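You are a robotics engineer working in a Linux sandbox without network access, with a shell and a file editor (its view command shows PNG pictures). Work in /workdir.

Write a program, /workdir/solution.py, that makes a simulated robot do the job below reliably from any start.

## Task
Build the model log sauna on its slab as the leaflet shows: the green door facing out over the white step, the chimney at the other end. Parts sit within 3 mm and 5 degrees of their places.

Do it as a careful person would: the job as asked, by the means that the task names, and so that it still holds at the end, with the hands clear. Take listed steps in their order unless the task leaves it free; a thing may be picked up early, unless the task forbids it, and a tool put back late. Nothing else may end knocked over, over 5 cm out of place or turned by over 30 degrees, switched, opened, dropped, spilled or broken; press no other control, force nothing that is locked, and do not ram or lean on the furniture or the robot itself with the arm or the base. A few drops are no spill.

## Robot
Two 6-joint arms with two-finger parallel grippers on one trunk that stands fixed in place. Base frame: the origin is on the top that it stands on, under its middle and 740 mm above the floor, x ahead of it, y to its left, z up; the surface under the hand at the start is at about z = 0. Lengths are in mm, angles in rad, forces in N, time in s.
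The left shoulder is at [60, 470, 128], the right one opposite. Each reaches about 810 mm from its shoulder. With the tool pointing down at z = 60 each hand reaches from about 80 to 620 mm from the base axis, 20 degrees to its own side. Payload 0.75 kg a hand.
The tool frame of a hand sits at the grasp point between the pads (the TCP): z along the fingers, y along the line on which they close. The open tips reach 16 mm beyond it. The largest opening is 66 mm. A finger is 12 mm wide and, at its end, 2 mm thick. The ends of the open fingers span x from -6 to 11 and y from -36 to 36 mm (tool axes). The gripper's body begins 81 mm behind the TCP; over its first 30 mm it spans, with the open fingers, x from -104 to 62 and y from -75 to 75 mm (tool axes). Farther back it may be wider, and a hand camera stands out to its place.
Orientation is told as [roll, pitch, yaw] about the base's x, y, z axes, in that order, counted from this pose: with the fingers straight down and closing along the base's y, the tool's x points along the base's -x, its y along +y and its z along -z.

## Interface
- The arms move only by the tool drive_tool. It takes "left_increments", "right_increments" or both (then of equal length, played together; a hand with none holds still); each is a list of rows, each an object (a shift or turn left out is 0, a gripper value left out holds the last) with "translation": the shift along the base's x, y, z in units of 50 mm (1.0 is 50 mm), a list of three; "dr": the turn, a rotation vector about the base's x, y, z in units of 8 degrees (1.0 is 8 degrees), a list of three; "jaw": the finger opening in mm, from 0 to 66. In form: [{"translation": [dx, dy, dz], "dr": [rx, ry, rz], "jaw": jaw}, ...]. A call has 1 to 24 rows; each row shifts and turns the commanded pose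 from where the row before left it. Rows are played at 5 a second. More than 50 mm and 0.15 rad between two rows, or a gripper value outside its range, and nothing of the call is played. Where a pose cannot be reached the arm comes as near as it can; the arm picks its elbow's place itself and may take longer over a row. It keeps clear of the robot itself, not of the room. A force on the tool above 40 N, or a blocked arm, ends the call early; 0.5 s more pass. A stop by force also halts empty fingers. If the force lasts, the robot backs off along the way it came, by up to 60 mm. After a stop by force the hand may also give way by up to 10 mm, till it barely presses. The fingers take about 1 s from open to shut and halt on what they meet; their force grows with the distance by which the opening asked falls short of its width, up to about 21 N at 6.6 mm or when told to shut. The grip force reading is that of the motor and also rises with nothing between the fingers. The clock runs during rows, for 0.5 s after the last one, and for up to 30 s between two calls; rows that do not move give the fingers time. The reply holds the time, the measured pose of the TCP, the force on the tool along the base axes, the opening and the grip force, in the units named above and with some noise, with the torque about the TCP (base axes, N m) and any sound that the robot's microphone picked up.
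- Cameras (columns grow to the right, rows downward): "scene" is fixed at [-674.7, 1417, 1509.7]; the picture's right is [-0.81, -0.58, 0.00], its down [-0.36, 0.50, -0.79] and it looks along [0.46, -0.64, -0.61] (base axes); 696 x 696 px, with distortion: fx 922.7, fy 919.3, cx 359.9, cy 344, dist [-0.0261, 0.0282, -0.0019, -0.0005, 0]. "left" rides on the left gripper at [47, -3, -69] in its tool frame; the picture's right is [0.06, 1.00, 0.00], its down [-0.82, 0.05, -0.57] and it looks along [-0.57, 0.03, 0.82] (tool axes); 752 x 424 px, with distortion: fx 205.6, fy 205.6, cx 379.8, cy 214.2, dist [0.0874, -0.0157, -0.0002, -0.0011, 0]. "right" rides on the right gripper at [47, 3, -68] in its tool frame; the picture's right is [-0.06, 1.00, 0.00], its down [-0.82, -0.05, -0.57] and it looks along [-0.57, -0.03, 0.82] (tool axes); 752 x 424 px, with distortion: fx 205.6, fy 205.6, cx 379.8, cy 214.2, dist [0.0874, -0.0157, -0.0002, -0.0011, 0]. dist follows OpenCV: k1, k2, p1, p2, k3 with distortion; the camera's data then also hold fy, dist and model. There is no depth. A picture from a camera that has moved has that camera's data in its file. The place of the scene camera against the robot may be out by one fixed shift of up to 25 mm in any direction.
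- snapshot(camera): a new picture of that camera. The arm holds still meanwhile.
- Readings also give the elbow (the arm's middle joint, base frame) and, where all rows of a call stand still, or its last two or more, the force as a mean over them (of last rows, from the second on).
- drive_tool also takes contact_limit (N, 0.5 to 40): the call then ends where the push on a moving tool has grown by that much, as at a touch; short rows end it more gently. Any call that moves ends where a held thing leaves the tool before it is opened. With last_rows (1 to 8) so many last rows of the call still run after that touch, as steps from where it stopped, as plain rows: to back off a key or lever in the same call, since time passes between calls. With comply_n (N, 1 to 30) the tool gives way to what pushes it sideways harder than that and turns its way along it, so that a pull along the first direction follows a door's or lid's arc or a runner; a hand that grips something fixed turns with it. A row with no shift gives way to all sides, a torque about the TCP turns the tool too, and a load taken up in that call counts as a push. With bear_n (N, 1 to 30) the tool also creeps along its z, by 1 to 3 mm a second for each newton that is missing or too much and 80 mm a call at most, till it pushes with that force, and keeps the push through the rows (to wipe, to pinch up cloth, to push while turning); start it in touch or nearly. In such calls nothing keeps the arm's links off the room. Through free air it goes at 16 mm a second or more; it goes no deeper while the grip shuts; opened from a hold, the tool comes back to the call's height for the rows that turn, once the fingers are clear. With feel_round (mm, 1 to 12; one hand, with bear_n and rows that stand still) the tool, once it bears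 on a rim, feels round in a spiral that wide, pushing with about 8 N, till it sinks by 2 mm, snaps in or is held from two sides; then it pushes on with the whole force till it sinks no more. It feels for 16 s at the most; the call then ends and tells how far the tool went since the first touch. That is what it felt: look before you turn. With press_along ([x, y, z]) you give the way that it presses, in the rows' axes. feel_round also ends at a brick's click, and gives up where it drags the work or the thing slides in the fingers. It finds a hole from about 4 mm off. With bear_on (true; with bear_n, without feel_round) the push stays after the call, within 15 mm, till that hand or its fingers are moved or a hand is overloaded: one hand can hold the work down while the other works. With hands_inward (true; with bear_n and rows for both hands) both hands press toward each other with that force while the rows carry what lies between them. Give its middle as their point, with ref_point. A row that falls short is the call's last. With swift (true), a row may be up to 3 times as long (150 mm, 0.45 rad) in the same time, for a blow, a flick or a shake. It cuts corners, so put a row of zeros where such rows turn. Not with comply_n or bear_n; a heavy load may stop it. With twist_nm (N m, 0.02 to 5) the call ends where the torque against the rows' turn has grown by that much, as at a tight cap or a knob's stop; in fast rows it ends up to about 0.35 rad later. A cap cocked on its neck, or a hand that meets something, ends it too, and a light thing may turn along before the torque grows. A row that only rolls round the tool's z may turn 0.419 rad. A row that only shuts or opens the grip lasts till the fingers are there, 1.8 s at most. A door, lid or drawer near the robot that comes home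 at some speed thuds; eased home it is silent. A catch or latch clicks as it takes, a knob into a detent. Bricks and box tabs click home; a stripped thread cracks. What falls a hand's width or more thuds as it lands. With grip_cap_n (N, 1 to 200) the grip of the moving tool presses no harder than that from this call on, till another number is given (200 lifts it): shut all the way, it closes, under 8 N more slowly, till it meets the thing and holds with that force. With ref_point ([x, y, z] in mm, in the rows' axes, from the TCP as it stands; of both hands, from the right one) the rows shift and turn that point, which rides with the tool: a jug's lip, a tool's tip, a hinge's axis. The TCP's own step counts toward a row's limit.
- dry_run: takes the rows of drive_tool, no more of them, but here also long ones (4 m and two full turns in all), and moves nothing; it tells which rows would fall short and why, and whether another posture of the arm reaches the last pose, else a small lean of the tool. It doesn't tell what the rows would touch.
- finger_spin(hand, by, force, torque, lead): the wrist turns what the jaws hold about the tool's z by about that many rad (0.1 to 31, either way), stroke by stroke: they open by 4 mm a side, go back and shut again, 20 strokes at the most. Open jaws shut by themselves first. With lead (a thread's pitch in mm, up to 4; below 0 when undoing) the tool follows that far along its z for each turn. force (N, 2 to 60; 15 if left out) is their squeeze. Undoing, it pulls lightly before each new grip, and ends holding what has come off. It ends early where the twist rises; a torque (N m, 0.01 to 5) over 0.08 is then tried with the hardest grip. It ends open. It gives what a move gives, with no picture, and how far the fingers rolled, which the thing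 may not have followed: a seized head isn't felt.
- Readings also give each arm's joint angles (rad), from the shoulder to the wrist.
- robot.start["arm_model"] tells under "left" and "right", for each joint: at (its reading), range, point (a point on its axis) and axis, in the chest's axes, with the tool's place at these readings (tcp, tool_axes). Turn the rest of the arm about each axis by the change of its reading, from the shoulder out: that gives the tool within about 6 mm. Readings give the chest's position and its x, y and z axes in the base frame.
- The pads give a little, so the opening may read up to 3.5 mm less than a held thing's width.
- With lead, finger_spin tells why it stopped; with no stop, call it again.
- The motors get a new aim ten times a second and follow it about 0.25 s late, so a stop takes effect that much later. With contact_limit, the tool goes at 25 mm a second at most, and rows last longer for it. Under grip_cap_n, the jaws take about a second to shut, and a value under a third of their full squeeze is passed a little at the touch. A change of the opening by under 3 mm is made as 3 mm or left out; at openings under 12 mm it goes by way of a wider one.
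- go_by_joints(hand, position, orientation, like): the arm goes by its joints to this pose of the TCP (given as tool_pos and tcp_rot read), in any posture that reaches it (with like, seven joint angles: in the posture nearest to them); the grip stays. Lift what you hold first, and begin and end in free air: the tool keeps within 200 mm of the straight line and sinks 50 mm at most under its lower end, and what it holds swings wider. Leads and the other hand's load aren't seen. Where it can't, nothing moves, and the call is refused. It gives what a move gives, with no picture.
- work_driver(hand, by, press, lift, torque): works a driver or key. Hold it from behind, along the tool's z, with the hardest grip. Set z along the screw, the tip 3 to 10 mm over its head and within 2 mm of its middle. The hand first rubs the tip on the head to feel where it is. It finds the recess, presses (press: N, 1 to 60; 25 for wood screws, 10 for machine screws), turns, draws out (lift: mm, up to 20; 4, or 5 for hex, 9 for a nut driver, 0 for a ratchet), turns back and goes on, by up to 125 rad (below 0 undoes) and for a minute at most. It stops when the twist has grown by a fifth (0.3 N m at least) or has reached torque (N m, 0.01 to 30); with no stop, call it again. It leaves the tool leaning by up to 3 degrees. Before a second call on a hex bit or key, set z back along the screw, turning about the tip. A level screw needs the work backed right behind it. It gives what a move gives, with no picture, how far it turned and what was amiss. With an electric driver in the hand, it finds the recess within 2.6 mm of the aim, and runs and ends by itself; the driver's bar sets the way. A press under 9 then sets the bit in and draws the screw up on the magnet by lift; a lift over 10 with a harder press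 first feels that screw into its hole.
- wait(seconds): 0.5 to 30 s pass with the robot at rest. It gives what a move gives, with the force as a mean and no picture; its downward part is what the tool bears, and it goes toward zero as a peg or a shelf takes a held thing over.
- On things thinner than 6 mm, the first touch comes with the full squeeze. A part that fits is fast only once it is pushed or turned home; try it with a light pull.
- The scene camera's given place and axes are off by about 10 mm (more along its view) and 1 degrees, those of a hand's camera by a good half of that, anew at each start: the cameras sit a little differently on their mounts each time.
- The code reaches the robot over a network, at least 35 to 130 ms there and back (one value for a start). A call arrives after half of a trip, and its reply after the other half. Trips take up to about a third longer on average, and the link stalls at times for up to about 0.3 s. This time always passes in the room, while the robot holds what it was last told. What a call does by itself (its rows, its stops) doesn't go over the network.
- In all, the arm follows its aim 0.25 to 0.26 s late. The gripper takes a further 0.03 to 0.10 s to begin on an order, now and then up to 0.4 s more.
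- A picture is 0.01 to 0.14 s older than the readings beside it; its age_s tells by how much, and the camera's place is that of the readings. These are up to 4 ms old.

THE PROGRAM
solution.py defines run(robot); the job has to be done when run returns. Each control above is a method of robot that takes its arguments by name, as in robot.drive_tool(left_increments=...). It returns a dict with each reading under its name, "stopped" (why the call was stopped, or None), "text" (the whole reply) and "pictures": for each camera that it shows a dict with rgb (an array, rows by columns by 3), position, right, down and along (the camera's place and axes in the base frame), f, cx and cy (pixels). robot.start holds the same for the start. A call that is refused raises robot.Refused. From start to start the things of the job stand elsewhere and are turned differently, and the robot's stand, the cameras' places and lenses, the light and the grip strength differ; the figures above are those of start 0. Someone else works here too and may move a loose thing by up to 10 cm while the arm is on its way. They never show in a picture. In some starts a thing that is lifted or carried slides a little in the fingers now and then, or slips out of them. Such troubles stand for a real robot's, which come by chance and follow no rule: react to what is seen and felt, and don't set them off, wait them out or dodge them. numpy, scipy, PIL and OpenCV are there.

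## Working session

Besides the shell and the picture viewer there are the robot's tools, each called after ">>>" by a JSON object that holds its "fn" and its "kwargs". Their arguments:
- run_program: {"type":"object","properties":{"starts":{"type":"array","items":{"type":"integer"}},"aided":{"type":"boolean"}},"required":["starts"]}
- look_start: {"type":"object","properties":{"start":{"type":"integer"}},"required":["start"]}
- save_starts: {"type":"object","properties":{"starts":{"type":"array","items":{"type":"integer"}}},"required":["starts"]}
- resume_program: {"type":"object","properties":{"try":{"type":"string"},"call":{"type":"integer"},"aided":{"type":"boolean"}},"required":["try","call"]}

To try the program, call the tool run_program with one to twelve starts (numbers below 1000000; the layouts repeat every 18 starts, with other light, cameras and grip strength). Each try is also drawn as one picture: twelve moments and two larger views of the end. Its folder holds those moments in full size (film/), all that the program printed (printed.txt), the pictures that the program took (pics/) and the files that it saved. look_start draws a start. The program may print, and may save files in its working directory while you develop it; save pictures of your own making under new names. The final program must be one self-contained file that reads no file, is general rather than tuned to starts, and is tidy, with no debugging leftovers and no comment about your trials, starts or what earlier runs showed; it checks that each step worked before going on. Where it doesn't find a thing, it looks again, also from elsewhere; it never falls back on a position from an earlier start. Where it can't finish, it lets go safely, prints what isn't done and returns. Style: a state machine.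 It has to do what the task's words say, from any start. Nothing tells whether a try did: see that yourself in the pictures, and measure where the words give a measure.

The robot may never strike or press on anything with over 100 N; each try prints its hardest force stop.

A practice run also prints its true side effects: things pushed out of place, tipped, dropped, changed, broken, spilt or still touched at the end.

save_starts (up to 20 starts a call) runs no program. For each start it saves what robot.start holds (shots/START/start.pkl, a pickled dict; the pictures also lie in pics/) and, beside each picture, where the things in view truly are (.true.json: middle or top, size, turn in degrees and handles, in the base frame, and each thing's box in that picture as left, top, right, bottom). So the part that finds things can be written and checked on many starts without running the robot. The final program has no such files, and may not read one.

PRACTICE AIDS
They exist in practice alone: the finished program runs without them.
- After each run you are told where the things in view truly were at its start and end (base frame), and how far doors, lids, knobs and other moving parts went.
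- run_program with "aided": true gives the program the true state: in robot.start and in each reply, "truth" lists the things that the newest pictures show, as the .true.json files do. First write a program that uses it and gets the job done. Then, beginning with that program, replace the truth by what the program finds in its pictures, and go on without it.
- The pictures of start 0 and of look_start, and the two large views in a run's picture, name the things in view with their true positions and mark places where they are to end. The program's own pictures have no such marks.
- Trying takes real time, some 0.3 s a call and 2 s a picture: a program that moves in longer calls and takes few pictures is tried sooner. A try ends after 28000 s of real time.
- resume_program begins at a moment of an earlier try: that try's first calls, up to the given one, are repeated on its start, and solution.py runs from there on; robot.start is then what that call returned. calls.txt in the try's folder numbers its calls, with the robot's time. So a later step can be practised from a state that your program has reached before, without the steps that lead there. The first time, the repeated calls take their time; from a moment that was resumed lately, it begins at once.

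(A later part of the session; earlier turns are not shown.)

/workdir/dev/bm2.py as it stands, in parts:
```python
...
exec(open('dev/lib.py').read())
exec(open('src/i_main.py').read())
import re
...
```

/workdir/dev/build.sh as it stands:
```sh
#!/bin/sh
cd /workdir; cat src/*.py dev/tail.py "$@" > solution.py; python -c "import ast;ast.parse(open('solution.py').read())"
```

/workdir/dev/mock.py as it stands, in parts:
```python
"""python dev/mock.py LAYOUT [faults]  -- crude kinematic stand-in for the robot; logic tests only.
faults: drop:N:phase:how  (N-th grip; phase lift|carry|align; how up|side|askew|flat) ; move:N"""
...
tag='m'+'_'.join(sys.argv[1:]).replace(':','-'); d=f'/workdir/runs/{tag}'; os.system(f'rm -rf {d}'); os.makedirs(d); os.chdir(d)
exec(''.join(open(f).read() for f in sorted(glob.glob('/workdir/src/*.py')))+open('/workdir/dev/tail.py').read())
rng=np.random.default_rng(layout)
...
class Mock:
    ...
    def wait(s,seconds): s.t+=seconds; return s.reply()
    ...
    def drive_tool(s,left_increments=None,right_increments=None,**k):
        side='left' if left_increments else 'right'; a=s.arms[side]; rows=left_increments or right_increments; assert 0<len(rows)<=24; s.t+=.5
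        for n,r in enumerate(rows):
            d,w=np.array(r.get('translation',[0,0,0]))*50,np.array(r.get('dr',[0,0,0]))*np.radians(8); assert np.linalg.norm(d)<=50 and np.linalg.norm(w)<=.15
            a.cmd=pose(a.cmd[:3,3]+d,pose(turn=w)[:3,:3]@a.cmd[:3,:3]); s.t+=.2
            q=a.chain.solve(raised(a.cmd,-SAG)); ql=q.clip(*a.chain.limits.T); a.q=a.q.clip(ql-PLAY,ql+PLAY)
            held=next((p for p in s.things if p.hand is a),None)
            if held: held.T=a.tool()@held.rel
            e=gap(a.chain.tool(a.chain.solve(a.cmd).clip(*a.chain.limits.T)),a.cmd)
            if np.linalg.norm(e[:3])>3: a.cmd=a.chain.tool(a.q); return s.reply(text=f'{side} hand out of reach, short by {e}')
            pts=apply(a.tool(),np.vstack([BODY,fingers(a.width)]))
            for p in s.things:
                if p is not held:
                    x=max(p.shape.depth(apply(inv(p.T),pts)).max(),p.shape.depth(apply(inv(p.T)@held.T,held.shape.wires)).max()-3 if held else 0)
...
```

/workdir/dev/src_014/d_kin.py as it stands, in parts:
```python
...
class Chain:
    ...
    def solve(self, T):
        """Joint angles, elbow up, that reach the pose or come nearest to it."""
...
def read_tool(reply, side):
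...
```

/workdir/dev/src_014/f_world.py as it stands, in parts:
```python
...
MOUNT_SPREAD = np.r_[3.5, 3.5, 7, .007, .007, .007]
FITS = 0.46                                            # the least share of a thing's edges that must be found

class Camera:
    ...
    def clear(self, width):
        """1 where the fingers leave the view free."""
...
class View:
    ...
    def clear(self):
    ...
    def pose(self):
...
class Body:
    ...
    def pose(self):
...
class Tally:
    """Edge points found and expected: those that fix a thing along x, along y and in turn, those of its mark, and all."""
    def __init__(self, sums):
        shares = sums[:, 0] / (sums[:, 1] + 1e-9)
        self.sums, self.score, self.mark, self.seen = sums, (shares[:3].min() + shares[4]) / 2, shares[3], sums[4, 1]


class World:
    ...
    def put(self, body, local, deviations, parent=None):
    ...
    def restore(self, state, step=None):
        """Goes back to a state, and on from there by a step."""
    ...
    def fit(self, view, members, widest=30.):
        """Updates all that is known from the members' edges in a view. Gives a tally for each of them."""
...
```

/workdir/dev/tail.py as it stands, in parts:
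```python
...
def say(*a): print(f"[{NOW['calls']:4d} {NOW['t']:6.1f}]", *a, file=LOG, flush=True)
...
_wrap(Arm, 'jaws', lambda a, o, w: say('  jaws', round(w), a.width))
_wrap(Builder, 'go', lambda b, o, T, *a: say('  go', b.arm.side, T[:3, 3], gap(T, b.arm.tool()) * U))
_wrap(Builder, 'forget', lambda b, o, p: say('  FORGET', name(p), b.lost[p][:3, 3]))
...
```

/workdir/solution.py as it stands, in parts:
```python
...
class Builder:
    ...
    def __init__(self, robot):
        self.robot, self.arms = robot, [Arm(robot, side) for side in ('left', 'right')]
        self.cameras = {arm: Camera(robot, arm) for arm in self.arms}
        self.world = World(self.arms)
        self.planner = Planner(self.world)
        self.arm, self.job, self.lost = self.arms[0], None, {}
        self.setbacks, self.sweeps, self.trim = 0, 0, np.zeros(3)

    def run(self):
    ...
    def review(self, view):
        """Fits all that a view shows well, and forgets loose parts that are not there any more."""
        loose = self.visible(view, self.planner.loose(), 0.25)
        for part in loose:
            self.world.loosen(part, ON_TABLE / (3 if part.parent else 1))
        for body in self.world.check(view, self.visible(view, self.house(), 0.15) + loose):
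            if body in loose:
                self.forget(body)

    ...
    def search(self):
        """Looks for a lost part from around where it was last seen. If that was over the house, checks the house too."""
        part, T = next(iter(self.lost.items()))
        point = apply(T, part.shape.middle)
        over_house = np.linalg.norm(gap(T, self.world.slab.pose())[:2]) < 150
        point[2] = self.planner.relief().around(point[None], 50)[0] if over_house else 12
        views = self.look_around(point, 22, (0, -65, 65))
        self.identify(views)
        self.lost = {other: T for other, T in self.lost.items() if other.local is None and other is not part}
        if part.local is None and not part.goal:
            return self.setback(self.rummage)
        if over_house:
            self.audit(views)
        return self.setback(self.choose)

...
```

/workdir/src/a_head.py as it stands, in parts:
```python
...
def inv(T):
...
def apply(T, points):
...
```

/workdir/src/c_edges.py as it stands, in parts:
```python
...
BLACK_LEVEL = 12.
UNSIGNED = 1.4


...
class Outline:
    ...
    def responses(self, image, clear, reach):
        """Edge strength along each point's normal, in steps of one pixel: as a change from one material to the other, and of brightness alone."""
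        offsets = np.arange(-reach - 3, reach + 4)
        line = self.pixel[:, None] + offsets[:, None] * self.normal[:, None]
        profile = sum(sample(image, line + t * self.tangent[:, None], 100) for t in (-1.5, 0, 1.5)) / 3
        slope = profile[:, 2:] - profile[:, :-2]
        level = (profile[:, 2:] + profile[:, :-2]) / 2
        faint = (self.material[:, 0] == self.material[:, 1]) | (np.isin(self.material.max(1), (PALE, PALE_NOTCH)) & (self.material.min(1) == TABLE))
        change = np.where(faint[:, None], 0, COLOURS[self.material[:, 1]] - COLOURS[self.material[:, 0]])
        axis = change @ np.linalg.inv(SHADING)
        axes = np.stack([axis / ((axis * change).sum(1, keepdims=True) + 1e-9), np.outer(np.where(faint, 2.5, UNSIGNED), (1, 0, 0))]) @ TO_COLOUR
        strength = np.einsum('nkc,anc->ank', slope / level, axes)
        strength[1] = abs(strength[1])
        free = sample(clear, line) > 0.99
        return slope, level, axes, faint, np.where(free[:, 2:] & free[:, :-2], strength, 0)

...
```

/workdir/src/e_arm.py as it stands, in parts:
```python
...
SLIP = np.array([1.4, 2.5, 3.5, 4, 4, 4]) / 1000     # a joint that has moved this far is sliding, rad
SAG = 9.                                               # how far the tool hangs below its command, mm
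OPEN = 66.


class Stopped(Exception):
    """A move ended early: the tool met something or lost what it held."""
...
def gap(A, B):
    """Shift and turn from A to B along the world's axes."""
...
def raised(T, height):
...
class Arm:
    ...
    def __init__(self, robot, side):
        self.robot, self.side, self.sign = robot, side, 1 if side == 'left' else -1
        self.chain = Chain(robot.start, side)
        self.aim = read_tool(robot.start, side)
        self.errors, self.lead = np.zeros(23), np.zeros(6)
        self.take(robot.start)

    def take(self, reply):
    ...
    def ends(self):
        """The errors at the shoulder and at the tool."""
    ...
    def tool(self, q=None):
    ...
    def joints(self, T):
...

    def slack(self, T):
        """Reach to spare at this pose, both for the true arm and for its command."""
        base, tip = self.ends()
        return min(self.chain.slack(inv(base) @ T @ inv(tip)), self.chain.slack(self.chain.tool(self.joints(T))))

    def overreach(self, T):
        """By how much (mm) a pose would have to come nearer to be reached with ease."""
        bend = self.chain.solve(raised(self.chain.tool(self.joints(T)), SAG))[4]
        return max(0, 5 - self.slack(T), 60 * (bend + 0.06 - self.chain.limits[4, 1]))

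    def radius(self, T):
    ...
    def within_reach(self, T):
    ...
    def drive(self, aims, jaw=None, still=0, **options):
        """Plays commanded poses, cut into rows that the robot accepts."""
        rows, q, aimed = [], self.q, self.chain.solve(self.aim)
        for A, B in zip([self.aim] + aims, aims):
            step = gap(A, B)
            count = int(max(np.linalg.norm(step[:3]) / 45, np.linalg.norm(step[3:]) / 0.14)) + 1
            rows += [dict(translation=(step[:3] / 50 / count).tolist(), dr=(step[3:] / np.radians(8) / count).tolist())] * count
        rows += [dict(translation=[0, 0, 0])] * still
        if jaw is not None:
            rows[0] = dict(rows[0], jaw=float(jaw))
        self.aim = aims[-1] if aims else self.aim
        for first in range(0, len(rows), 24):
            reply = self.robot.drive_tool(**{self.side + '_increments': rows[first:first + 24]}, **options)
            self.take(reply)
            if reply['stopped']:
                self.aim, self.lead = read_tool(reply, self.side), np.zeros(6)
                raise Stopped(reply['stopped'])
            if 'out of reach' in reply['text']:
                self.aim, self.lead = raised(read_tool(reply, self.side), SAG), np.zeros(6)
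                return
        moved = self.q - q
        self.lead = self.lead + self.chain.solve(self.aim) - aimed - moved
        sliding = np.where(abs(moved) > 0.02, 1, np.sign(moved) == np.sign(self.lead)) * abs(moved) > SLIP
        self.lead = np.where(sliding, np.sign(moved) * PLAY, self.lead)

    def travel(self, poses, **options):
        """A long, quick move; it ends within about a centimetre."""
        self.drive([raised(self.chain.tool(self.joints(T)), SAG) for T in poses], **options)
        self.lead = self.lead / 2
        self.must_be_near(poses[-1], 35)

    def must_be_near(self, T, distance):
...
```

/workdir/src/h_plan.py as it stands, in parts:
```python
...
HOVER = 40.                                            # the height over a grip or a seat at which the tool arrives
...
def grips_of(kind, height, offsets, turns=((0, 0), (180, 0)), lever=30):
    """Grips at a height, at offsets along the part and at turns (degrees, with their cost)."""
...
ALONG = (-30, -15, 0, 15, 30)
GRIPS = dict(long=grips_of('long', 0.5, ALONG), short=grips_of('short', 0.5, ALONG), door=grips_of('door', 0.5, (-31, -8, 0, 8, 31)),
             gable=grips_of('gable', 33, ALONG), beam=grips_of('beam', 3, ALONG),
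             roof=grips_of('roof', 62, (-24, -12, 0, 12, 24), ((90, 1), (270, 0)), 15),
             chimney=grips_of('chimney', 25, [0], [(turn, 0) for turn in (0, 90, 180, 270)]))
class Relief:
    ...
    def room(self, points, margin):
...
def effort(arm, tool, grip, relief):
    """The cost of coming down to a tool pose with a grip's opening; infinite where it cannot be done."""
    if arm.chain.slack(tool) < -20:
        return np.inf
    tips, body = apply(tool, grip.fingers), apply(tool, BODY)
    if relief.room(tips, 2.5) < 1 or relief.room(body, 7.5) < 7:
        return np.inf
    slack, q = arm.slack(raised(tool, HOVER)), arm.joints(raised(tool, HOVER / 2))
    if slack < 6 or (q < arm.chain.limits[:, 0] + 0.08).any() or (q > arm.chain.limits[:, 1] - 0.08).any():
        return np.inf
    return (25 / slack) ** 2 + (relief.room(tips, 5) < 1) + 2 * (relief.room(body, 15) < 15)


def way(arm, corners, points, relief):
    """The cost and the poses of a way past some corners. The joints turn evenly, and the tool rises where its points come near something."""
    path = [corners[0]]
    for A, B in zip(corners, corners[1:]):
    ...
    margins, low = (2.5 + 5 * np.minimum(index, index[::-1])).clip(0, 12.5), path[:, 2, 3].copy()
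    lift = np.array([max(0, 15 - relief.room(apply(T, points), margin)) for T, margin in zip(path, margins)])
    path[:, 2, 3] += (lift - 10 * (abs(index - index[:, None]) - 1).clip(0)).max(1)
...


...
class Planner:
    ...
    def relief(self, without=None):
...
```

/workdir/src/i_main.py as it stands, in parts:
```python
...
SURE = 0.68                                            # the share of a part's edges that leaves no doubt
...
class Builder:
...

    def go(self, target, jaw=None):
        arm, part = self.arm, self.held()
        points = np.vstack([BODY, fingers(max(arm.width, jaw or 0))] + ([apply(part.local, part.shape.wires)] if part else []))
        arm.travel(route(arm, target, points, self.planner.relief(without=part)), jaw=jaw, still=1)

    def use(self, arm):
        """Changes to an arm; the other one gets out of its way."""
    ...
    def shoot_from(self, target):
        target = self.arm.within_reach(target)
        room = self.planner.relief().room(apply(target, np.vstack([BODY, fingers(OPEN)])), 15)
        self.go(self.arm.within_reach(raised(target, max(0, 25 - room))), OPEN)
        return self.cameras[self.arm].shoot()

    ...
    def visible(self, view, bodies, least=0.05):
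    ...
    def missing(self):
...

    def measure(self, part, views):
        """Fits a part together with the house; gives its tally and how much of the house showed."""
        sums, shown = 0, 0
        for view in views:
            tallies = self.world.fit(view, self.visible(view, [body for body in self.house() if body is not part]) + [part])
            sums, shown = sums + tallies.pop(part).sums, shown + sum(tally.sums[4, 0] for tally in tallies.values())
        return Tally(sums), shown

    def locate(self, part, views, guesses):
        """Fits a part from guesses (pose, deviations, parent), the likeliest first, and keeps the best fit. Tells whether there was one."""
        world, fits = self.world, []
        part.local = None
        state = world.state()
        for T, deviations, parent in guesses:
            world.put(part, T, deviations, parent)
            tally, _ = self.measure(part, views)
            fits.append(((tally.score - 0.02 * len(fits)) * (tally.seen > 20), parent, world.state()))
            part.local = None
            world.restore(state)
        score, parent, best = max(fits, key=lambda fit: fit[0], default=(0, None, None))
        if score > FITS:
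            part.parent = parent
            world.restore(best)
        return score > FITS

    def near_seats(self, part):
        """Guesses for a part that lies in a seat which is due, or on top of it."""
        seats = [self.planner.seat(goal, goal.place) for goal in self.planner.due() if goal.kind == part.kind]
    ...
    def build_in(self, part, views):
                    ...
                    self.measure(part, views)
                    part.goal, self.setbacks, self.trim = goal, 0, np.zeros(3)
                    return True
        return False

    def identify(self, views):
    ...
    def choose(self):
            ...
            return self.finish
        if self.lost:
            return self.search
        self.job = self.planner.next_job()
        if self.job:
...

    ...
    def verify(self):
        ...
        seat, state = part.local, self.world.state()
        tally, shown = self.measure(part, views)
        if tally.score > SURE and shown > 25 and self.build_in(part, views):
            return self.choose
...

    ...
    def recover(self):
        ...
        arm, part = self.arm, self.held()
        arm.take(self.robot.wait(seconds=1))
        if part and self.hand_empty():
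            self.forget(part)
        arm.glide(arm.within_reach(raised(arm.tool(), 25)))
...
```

```bash
cd /workdir && cp -r src /tmp/src_016 && python - <<'E'
import re
def sub(f,a,b,n=1):
    s=open(f).read(); assert s.count(a)>=1,(f,a); assert n==0 or s.count(a)==n,(f,a,s.count(a)); open(f,'w').write(s.replace(a,b))
c,e,w,h,m='src/c_edges.py','src/e_arm.py','src/f_world.py','src/h_plan.py','src/i_main.py'
sub(c,"UNSIGNED = 1.4\n",""); sub(c,"np.where(faint, 2.5, UNSIGNED)","np.where(faint, 2.5, 1.4)")
# arm
sub(e,"SAG = 9.                                               # how far the tool hangs below its command, mm\nOPEN = 66.\n",
"""OPEN = 66.
# Points of the hand, in the tool's frame, and how far the robot keeps each of them from the arm's own foot.
BULK = np.array([(x, s * y, z, keep) for x, y, z, keep in ((1, 37, -65, 160), (-130, 45, -112, 95), (119, 27, -73, 73)) for s in (-1, 1)])
""")
sub(e,"self.errors, self.lead = np.zeros(23), np.zeros(6)\n","self.errors, self.lead, self.troubles = np.zeros(23), np.zeros(6), []\n")
sub(e,'''    def slack(self, T):
        """Reach to spare at this pose, both for the true arm and for its command."""
        base, tip = self.ends()
        return min(self.chain.slack(inv(base) @ T @ inv(tip)), self.chain.slack(self.chain.tool(self.joints(T))))
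''','''    def command(self, q):
        """About the command that holds the joints at these angles: the farther out the tool is, the lower it hangs."""
        T = self.chain.tool(q)
        return raised(T, 0.035 * self.radius(T) - 13)

    def slack(self, T):
        """Reach to spare at this pose, both for the true arm and for its command."""
        base, tip = self.ends()
        return min(self.chain.slack(inv(base) @ T @ inv(tip)), self.chain.slack(self.command(self.joints(T))))

    def foot_room(self, T):
        """How much nearer to the arm's own foot the hand could come."""
        points = apply(self.command(self.joints(T)), BULK[:, :3])
        return (np.linalg.norm(points - (*self.chain.shoulder[:2], 11), axis=1) - BULK[:, 3]).min()
''')
sub(e,"bend = self.chain.solve(raised(self.chain.tool(self.joints(T)), SAG))[4]","bend = self.chain.solve(self.command(self.joints(T)))[4]")
sub(e,"self.aim, self.lead = raised(read_tool(reply, self.side), SAG), np.zeros(6)","self.aim, self.lead = self.command(self.q), np.zeros(6)")
sub(e,'''        self.drive([raised(self.chain.tool(self.joints(T)), SAG) for T in poses], **options)
        self.lead = self.lead / 2
        self.must_be_near(poses[-1], 35)
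''','''        drift = gap(self.command(self.q), self.aim)[:3]
        self.aim = pose(drift.clip(-7, 7) - drift) @ self.aim
        self.drive([self.command(self.joints(T)) for T in poses], **options)
        self.lead = self.lead / 2
''')
# world
sub(w,"FITS = 0.46 ","FITS = 0.52 ")
sub(w,"        self.sums, self.score, self.mark, self.seen = sums, (shares[:3].min() + shares[4]) / 2, shares[3], sums[4, 1]\n",
"""        self.sums, self.score, self.mark = sums, (shares[:3].min() + shares[4]) / 2, shares[3]
        self.found, self.seen = sums[4]
        self.net = 2 * self.found - self.seen
""")
# plan
sub(h,'''GRIPS = dict(long=grips_of('long', 0.5, ALONG), short=grips_of('short', 0.5, ALONG), door=grips_of('door', 0.5, (-31, -8, 0, 8, 31)),
             gable=grips_of('gable', 33, ALONG), beam=grips_of('beam', 3, ALONG),
''','''GRIPS = dict(long=grips_of('long', 0.5, (-70, -48, *ALONG, 48, 70)), short=grips_of('short', 0.5, (-72, -55, *ALONG, 55, 72)),
             door=grips_of('door', 0.5, (-72, -55, -31, -8, 0, 8, 31, 55, 72)),
             gable=grips_of('gable', 33, ALONG), beam=grips_of('beam', 3, (-48, *ALONG, 48)),
''')
sub(h,"slack, q = arm.slack(raised(tool, HOVER)), arm.joints(raised(tool, HOVER / 2))","slack, q = min(arm.slack(raised(tool, HOVER)), arm.foot_room(tool) + 6), arm.joints(raised(tool, HOVER / 2))")
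sub(h,"    return (25 / slack) ** 2 + (relief.room(tips, 5) < 1) + 2 * (relief.room(body, 15) < 15)\n",
"""    trouble = sum(np.exp(-((gap(T, tool) * (1, 1, 0, 80, 80, 80) / 25) ** 2).sum()) for T in arm.troubles)
    return (25 / slack) ** 2 + (relief.room(tips, 5) < 1) + 2 * (relief.room(body, 15) < 15) + 4 * trouble
""")
sub(h,"max(0, 15 - relief.room(apply(T, points), margin))","max(0, 22 - relief.room(apply(T, points), margin))")
# main
sub(m,"    def go(self, target, jaw=None):\n","    def go(self, target, jaw=None, within=35):\n")
sub(m,"jaw=jaw, still=1)\n","jaw=jaw, still=1)\n        arm.must_be_near(target, within)\n")
sub(m,"self.go(self.arm.within_reach(raised(target, max(0, 25 - room))), OPEN)","self.go(self.arm.within_reach(raised(target, max(0, 25 - room))), OPEN, within=np.inf)")
sub(m,'''    def measure(self, part, views):
        """Fits a part together with the house; gives its tally and how much of the house showed."""
        sums, shown = 0, 0
        for view in views:
            tallies = self.world.fit(view, self.visible(view, [body for body in self.house() if body is not part]) + [part])
            sums, shown = sums + tallies.pop(part).sums, shown + sum(tally.sums[4, 0] for tally in tallies.values())
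        return Tally(sums), shown

    def locate(self, part, views, guesses):
        """Fits a part from guesses (pose, deviations, parent), the likeliest first, and keeps the best fit. Tells whether there was one."""
        world, fits = self.world, []
        part.local = None
        state = world.state()
        for T, deviations, parent in guesses:
            world.put(part, T, deviations, parent)
            tally, _ = self.measure(part, views)
            fits.append(((tally.score - 0.02 * len(fits)) * (tally.seen > 20), parent, world.state()))
            part.local = None
            world.restore(state)
        score, parent, best = max(fits, key=lambda fit: fit[0], default=(0, None, None))
        if score > FITS:
            part.parent = parent
            world.restore(best)
        return score > FITS
''','''    def measure(self, part, views):
        """Fits the house, and with it a part unless that is missing. Gives the tallies of the part and of the house."""
        sums = np.zeros((2, 5, 2))
        for view in views:
            members = self.visible(view, [body for body in self.house() if body is not part]) + [part] * (part.local is not None)
            for body, tally in self.world.fit(view, members).items() if members else ():
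                sums[int(body is not part)] += tally.sums
        return Tally(sums[0]), Tally(sums[1])

    def locate(self, part, views, guesses):
        """Fits a part from guesses (pose, deviations, parent), the likeliest first. Keeps the best fit
        that explains the views better than the house alone does, and tells whether there was one."""
        world, fits = self.world, []
        part.local = None
        state = world.state()
        _, alone = self.measure(part, views)
        for rank, (T, deviations, parent) in enumerate(guesses):
            world.restore(state)
            world.put(part, T, deviations, parent)
            tally, house = self.measure(part, views)
            if tally.seen > 20 and tally.score > FITS and tally.net + house.net - alone.net > 0.15 * tally.seen:
                fits.append((tally.score - 0.02 * rank, parent, world.state()))
        _, part.parent, best = max(fits, key=lambda fit: fit[0], default=(0, None, state))
        part.local = None
        world.restore(best)
        return bool(fits)
''')
sub(m,"part.goal, self.setbacks, self.trim = goal, 0, np.zeros(3)\n","part.goal, self.setbacks, self.trim = goal, 0, np.zeros(3)\n                    for arm in self.arms:\n                        arm.troubles.clear()\n")
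sub(m,"""        tally, shown = self.measure(part, views)
        if tally.score > SURE and shown > 25 and""","""        tally, house = self.measure(part, views)
        if tally.score > SURE and house.found > 25 and""")
sub(m,"""        if self.lost:
            return self.search
        return self.grip if""","""        if job.part in self.lost:
            self.arm.troubles.append(self.arm.tool())
        if self.lost:
            return self.search
        return self.grip if""")
sub(m,"""        arm.take(self.robot.wait(seconds=1))
""","""        arm.take(self.robot.wait(seconds=1))
        arm.troubles.append(arm.tool())
""")
sub('dev/tail.py',"lambda b, o, T, *a: say('  go'","lambda b, o, T, *a, **k: say('  go'")
sub('dev/mock.py',"q=a.chain.solve(raised(a.cmd,-SAG))","q=a.chain.solve(raised(a.cmd,13-.035*a.radius(a.cmd)))")
E
grep -n SAG src/*.py; export OMP_NUM_THREADS=1 OPENBLAS_NUM_THREADS=1; (python dev/p1.py 'range(9)' > /tmp/p0.txt 2>&1 & python dev/p1.py 'range(9,18)' > /tmp/p1.txt 2>&1; wait); cat /tmp/p0.txt /tmp/p1.txt | cut -c1-330
```

```text
{'long': 200, 'short': 208, 'door': 199, 'gable': 128, 'beam': 168, 'roof': 117, 'chimney': 52}
0 30 sh:r2.0(15,0) ch:l3.0(-22,0)
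1 38 be:l2.9(-7,0) ro:r3.4(30,0)
2 61 do*:l4.7(38,31)[260. 159.] sh*:r5.1(15,55)[140. 160.] be:l2.5(-22,0) ro:r3.7(7,0) ch:l3.1(30,0)
3 55 sh:r2.0(7,0) do*:l3.2(22,31)[ 139. -160.] ga:l2.1(22,15) be:l3.3(-30,0) ro:r2.3(-15,0) ch:l2.2(-38,0)
4 61 be*:l3.3(7,0)[140.  80.] sh:r4.0(22,30) ga:l2.3(30,0) be:r2.2(-22,15) ro:r2.0(15,0) ch:l2.3(30,0)
5 49 ga:l2.6(30,15) be:l2.1(22,15) ch:l2.6(38,0)
6 55 sh:r2.9(22,15) do:l3.0(-15,8) sh:r3.8(30,15) do:l3.8(22,8) ro:r2.1(-15,0)
7 47 ch*:l3.5(7,0)[340. 320.] sh:r2.1(22,0) be:l3.3(-30,15) ro:r2.8(22,0) ch:l2.3(30,0)
8 42 sh:r2.4(22,0) do:l3.6(-15,31) be:l2.3(-7,15)
{'long': 200, 'short': 208, 'door': 199, 'gable': 128, 'beam': 168, 'roof': 117, 'chimney': 52}
9 42 do:l2.0(7,8) sh:r2.6(22,15) ga:l2.3(30,0) be:l2.2(22,15) ro*:r6.0(-22,0,R7)[ 420. -440.] ch:l2.8(-30,0)
10 58 ch*:l2.7(22,0)[420. 280.] do:l2.1(-7,8) sh:r3.4(-15,15) lo*:r2.4(-15,0)[140. 120.] ro:r3.5(-30,0)
11 38 be:l2.3(-15,0)
12 59 ch*:r4.8(38,0)[ 460. -240.] sh:r2.8(-22,15) do*:l6.8(-45,72)[141. -80.] ga:l3.1(30,15) be:l2.4(22,15)
13 89 be*:l2.7(22,15)[ 140. -120.] do:l3.1(-15,1) sh*:r4.6(-15,55)[ 340. -320.] lo*:l2.2(0,0)[180.  40.] ga:l3.5(38,15) ch:l4.1(-45,0)
14 50 sh:r2.2(22,0) do:l2.3(7,8) ro:r3.4(15,0) ch:l2.3(-30,0)
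15 67 sh:r3.1(-22,15) do:l3.7(22,8) sh:r3.9(38,0) do:l4.1(30,8) ro*:r2.7(-7,0)[ 300. -280.]
16 46 do:l2.4(22,8) sh:r3.7(-15,30) ch:l2.1(30,0)
17 50 sh:r2.2(-7,15) do:l3.2(-7,31) be:l2.4(0,0) ro*:r3.4(15,0)[ 340. -240.] ro:r2.5(-15,0)
```

```bash
cd /workdir && export OMP_NUM_THREADS=1 OPENBLAS_NUM_THREADS=1; rm -rf runs/m*; (timeout 570 python dev/mock.py 12 > /tmp/m0.txt 2>&1 & timeout 570 python dev/mock.py 2 move:2 drop:3:lift:up > /tmp/m1.txt 2>&1; wait); cat /tmp/m0.txt /tmp/m1.txt; python dev/sum.py m | cut -c1-200
```

```text
Not placed: long, door, short, long, long, gable, gable, beam, roof, chimney
real 377 cpu 369 sim 598 calls 388 pics 102 search@236 search@250 search@264 search@278 search@292 search@306 search@320 search@334 search@348 search@362 search@376
m12 TRUE: built 5 of 15
The sauna is built.
real 442 cpu 426 sim 716 calls 537 pics 127 search@101 STOP@148 recover@148 search@150
m2_move-2_drop-3-lift-up TRUE: built 15 of 15
== m12
66 ch14 l 15 table A.. L0.1 v24:0.99/73
89 lo4 r 0 A.. L-0. v29:0.53/115 v30:0.90/230 v31:0.90/229 T[-0.2 -0. -0.1 0.1 0. -0.]
120 lo5 l 7 A.. L-0.1 v36:0.59/114 v37:0.89/54 v38:0.76/80 T[-0.1 0.1 -0.1 0.1 0. -0.]
150 do7 l 7 A.. L-0.2 v43:0.91/112 T[-0. 0.1 -0.1 0. -0. 0.1]
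172 sh8 r 7 A.. L-0.3 v48:0.63/100 v49:0.79/65 v50:0.86/34 T[0.2 -0. -0. 0.1 -0.1 0.]
202 lo2 r 0 A.. L-0.1 v55:0.56/108 v56:0.85/29 v57:0.75/36 T[0.2 0. 0.1 0.1 -0.1 -0.1]
230 lo0 l 7 <FORGET lo1 [268.6 217.2 11.8]> SEARCH@236
246 lo0 l 7 <FORGET lo1 [268.6 217.2 11.8]> SEARCH@250
260 lo0 l 7 <FORGET lo1 [268.6 217.2 11.8]> SEARCH@264
274 lo0 l 7 <FORGET lo1 [268.6 217.2 11.8]> SEARCH@278
288 lo0 l 7 <FORGET lo1 [268.6 217.2 11.8]> SEARCH@292
302 lo0 l 7 <FORGET lo1 [268.6 217.2 11.8]> SEARCH@306
316 lo0 l 7 <FORGET lo1 [268.6 217.2 11.7]> SEARCH@320
330 lo0 l 7 <FORGET lo1 [268.6 217.2 11.7]> SEARCH@334
344 lo0 l 7 <FORGET lo1 [268.5 217.2 11.7]> SEARCH@348
358 lo0 l 7 <FORGET lo1 [268.6 217.2 11.7]> SEARCH@362
372 lo0 l 7 <FORGET lo1 [268.7 217.2 11.7]> SEARCH@376 FINISH@386
== m2_move-2_drop-3-lift-up
66 lo2 l 0 A.. L-0.2 v24:0.52/114 v25:0.90/238 v26:0.89/241 T[-0.1 -0. -0.1 -0.1 0.1 -0.]
96 lo4 r 0 <NOTE MOVE long [191.8 -198.8 11.7]> <FORGET lo4 [258.7 -157.4 11.6]> SEARCH@101
111 lo5 r 0 A.. L-0.1 v35:0.53/117 v36:0.78/71 v37:0.94/52 T[-0.2 -0.2 -0.1 0.1 0. 0.]
140 do7 l 7 <NOTE DROP door [324.6 362.8 12. 0. 0. -87.7]> <STOPPED the held thing left the tool |> RECOVER@148 <FORGET do7 [321.3 358. 41.6]> SEARCH@150
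160 do7 l -7 A.. L-0.2 v46:0.89/99 T[-0.4 0. 0.2 -0.1 0.2 0.1]
182 sh9 r 15 A.. L-0.4 v51:0.84/116 T[-0.1 0.1 0. 0. -0.1 0.]
204 lo0 l 0 A.. L-0.1 v56:0.52/110 v57:0.75/46 v58:0.88/36 T[0.1 -0.1 -0. -0.1 0. 0.1]
233 lo4 r 0 A.. L-0.1 v63:0.51/107 v64:0.91/30 v65:0.71/28 T[-0.2 -0.2 -0.2 -0. 0.1 -0.]
264 do6 l 22 table A.. L0. v70:0.84/128
287 do6 l 7 A.. L-0.2 v75:0.74/102 T[-0.1 0.1 -0.1 0. 0. -0.]
308 sh8 r 30 table A.. L-0.8 v80:0.89/110
331 sh8 l -15 A.. L-0.2 v85:0.94/91 T[0.1 0.1 -0.1 -0. 0.1 -0.]
354 lo3 r 0 A.. L-0. v90:0.52/102 v91:1.00/11 v92:0.75/10 T[-0.2 -0.1 -0.2 -0.1 0.1 -0.]
384 lo1 l 0 A.. L-0.1 v97:0.52/101 v98:0.79/8 v99:0.88/9 T[0.2 0.1 -0.1 -0.1 0.1 -0.]
414 ga11 r 7 A.. L-0.2 v104:0.79/88 T[0. 0.1 0. -0.1 -0. -0.]
435 ga10 l 22 A.. L-0.2 v109:0.90/95 T[-0. 0.1 0.2 0.2 0. -0.]
457 be12 l -22 A.. L-4.9 v114:1.00/103 T[0. 0.1 -0.3 -0.1 -0.2 -0.]
481 ro13 r 7 A.. L-0.6 v119:0.89/241 v120:0.36/103 v121:0.02/49 T[0. -0.1 -0. -0. 0. -0.]
512 ch14 l 38 A.. L-0.3 v126:0.70/41 T[0.2 -0. -0.2 0. 0.1 0.1] FINISH@534
```

```bash
cd /workdir && dev/sl m12 230 252 170 | head -30; python dev/mo.py m12 o58,v58 2 0.9
```

```text
[ 230  315.2]   fit v56 sl:0.93/109 lo4:0.62/29 lo5:0.98/57 do7:0.84/82 sh8:0.85/29 view [-0. -0.  0. -0.  0. -0.]
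[ 230  315.2]   fit v57 sl:0.91/135 lo4:0.71/61 lo5:0.94/24 do7:0.81/33 sh8:0.75/36 view [-0.1  0.  -0.1 -0.  -0.  -0. ]
[ 230  315.2]   fit v55 sl:0.84/118 lo4:0.06/88 lo5:1.00/88 do7:0.80/33 sh8:0.80/56 view [-0.  -0.1  0.1 -0.  -0.   0. ]
[ 230  315.2]   fit v56 sl:0.95/109 lo4:0.97/23 lo5:0.98/57 do7:0.93/74 sh8:0.91/26 lo2:0.88/54 view [-0. -0. -0. -0. -0. -0.]
[ 230  315.2]   fit v57 sl:0.98/127 lo4:1.00/31 lo5:0.94/23 do7:0.92/27 sh8:0.86/28 lo2:0.93/55 view [-0.  0. -0. -0. -0. -0.]
[ 230  315.2]   fit v55 sl:0.93/114 lo4:0.00/0 lo5:1.00/87 do7:1.00/21 sh8:0.94/48 lo2:0.56/107 view [-0.  -0.   0.1  0.  -0.  -0. ]
[ 230  315.2]   fit v56 sl:0.96/109 lo4:0.98/24 lo5:0.98/57 do7:0.93/70 sh8:0.93/26 lo2:0.87/57 view [-0. -0. -0.  0. -0. -0.]
[ 230  315.2]   fit v57 sl:0.98/127 lo4:0.97/30 lo5:0.94/23 do7:0.92/27 sh8:0.85/28 lo2:0.94/58 view [-0.1  0.  -0.1 -0.  -0.  -0. ]
[ 230  315.2]   fit v55 sl:0.93/114 lo4:0.00/0 lo5:1.00/87 do7:1.00/22 sh8:0.94/48 lo2:0.56/107 view [-0.  0.  0.  0. -0.  0.]
[ 230  315.2]   seated True [ 0.2  0.   0.1  0.1 -0.1 -0.1]
[ 230  315.2]   fit v56 sl:0.95/110 lo4:0.97/24 lo5:0.98/57 do7:0.93/72 sh8:0.93/26 lo2:0.87/55 view [-0. -0. -0. -0.  0. -0.]
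[ 230  315.2]   fit v57 sl:0.98/127 lo4:1.00/31 lo5:0.94/23 do7:0.92/27 sh8:0.86/28 lo2:0.92/58 view [-0.  0. -0. -0. -0. -0.]
[ 230  315.2]   fit v55 sl:0.93/114 lo4:0.00/0 lo5:1.00/87 do7:1.00/22 sh8:0.95/48 lo2:0.56/108 view [-0. -0.  0.  0. -0. -0.]
[ 230  315.2] CHOOSE
[ 230  315.2] JOB lo0 left cost 0.8 lean 7 at [0.  0.  0.5] from [250.7 157.3  11.6] to goal [-55.   8.  54.]
[ 230  315.2] APPROACH
[ 232  321.4]   go right [ 230. -470.  250.] [2.7 1.1 0.9 0.1 0.3 0.5]
[ 234  329.8]   go left [246.7 156.8  59.7] [ 0.4  2.2  4.8 -0.3 -0.1  0.5]
[ 236  330.3]   fit v58 lo5:1.00/70 do7:0.77/57 lo0:0.59/132 lo1:0.50/75 view [-0.  -0.1 -0.  -0.  -0.  -0. ]
[ 236  330.3]   fit v58 lo5:1.00/70 do7:0.77/57 lo0:0.59/132 view [-0.  -0.1 -0.  -0.  -0.  -0. ]
[ 236  330.3]   FORGET lo1 [268.6 217.2  11.8]
[ 236  330.3] SEARCH
[ 237  334.8]   go left [246.5 249.4 193.3] [ 0.8 -2.5  0.5  0.3  0.1 -0.5]
[ 240  339.0]   go left [288.5 250.8 193.3] [-2.3  0.4  3.9 -0.2 -0.4 -0. ]
[ 244  346.3]   go left [230.1 210.9 193.3] [ 1.8 -1.1  0.2  0.4  0.3  0.1]
[ 246  346.8]   fit v59 lo5:0.96/14 sh8:0.89/14 lo0:0.96/88 ch14:0.93/50 view [ 0.  0.  0. -0.  0.  0.]
[ 246  346.8]   fit v60 do7:0.77/22 lo0:0.87/72 ch14:0.86/29 view [-0.  0. -0. -0. -0. -0.]
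[ 246  346.8]   fit v61 sl:0.89/55 lo5:0.77/69 do7:0.87/56 sh8:0.91/40 lo0:0.69/77 view [-0. -0.  0. -0.  0.  0.]
[ 246  346.8]   fit v59 sl:0.98/33 lo2:1.00/17 lo4:1.00/7 lo5:1.00/12 sh8:0.87/15 view [ 0.  0.  0. -0.  0. -0.]
[ 246  346.8]   fit v60 sl:0.97/59 lo2:0.97/18 lo4:0.96/11 lo5:0.96/21 do7:0.81/24 view [ 0.  0. -0. -0. -0. -0.]
```

View /workdir/v/a.png

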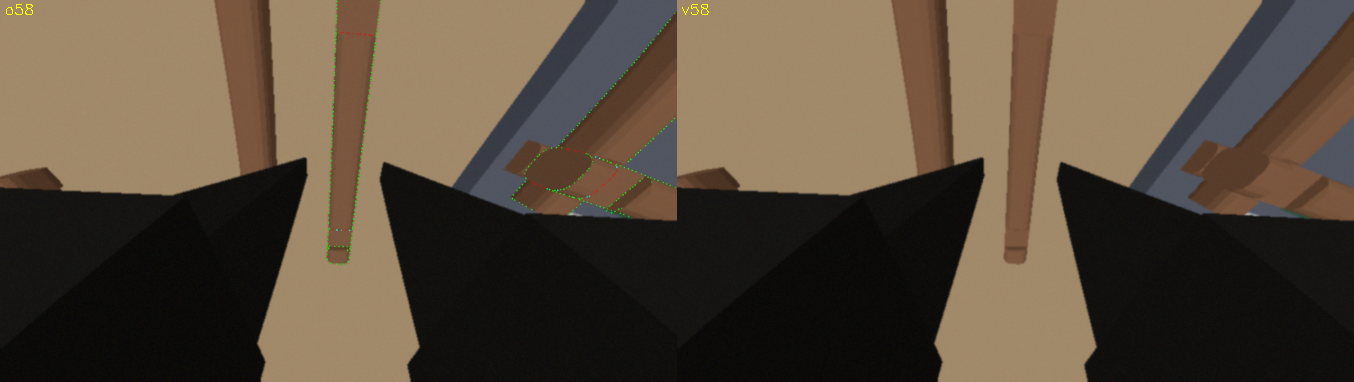

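```bash
cd /workdir && cat > dev/sub.py <<'E'
def sub(f,a,b,n=1):
    s=open(f).read(); assert s.count(a)>=1,(f,a); assert n==0 or s.count(a)==n,(f,a,s.count(a)); open(f,'w').write(s.replace(a,b))
sh,c,k,e,w,g,h,m=['/workdir/src/'+x+'.py' for x in 'b_shapes c_edges d_kin e_arm f_world g_find h_plan i_main'.split()]
E
python - <<'E'
exec(open('dev/sub.py').read())
sub(m,"""        self.arm, self.job, self.lost = self.arms[0], None, {}
        self.setbacks, self.sweeps, self.trim = 0, 0, np.zeros(3)
""","""        self.arm, self.job, self.lost, self.sweeps = self.arms[0], None, {}, 0
        self.start_afresh()

    def start_afresh(self):
        \"\"\"Drops what was learnt from the setbacks with the last part.\"\"\"
        self.setbacks, self.trim, self.confirmed = 0, np.zeros(3), set()
        for arm in self.arms:
            arm.troubles.clear()
""")
sub(m,"part.goal, self.setbacks, self.trim = goal, 0, np.zeros(3)\n                    for arm in self.arms:\n                        arm.troubles.clear()\n","part.goal = goal\n                    self.start_afresh()\n")
sub(m,"""        if job.part in self.lost:
            self.arm.troubles.append(self.arm.tool())
""","")
sub(m,"            if body in loose:\n","            if body in loose and body not in self.confirmed:\n")
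sub(m,"""        self.lost = {other: T for other, T in self.lost.items() if other.local is None and other is not part}
""","""        self.confirmed |= {other for other, was in self.lost.items() if other.local is not None and abs(gap(was, other.pose())).max() < 5}
        self.lost = {other: was for other, was in self.lost.items() if other.local is None and other is not part}
""")
sub(m,"        arm.troubles.append(arm.tool())\n","        arm.troubles.append(arm.tool())\n        self.confirmed.clear()\n")
E
dev/build.sh && mkdir -p /tmp/imp && cd /tmp/imp && python -c "exec(open('/workdir/solution.py').read()); print('ok')"
```

```text
ok
```

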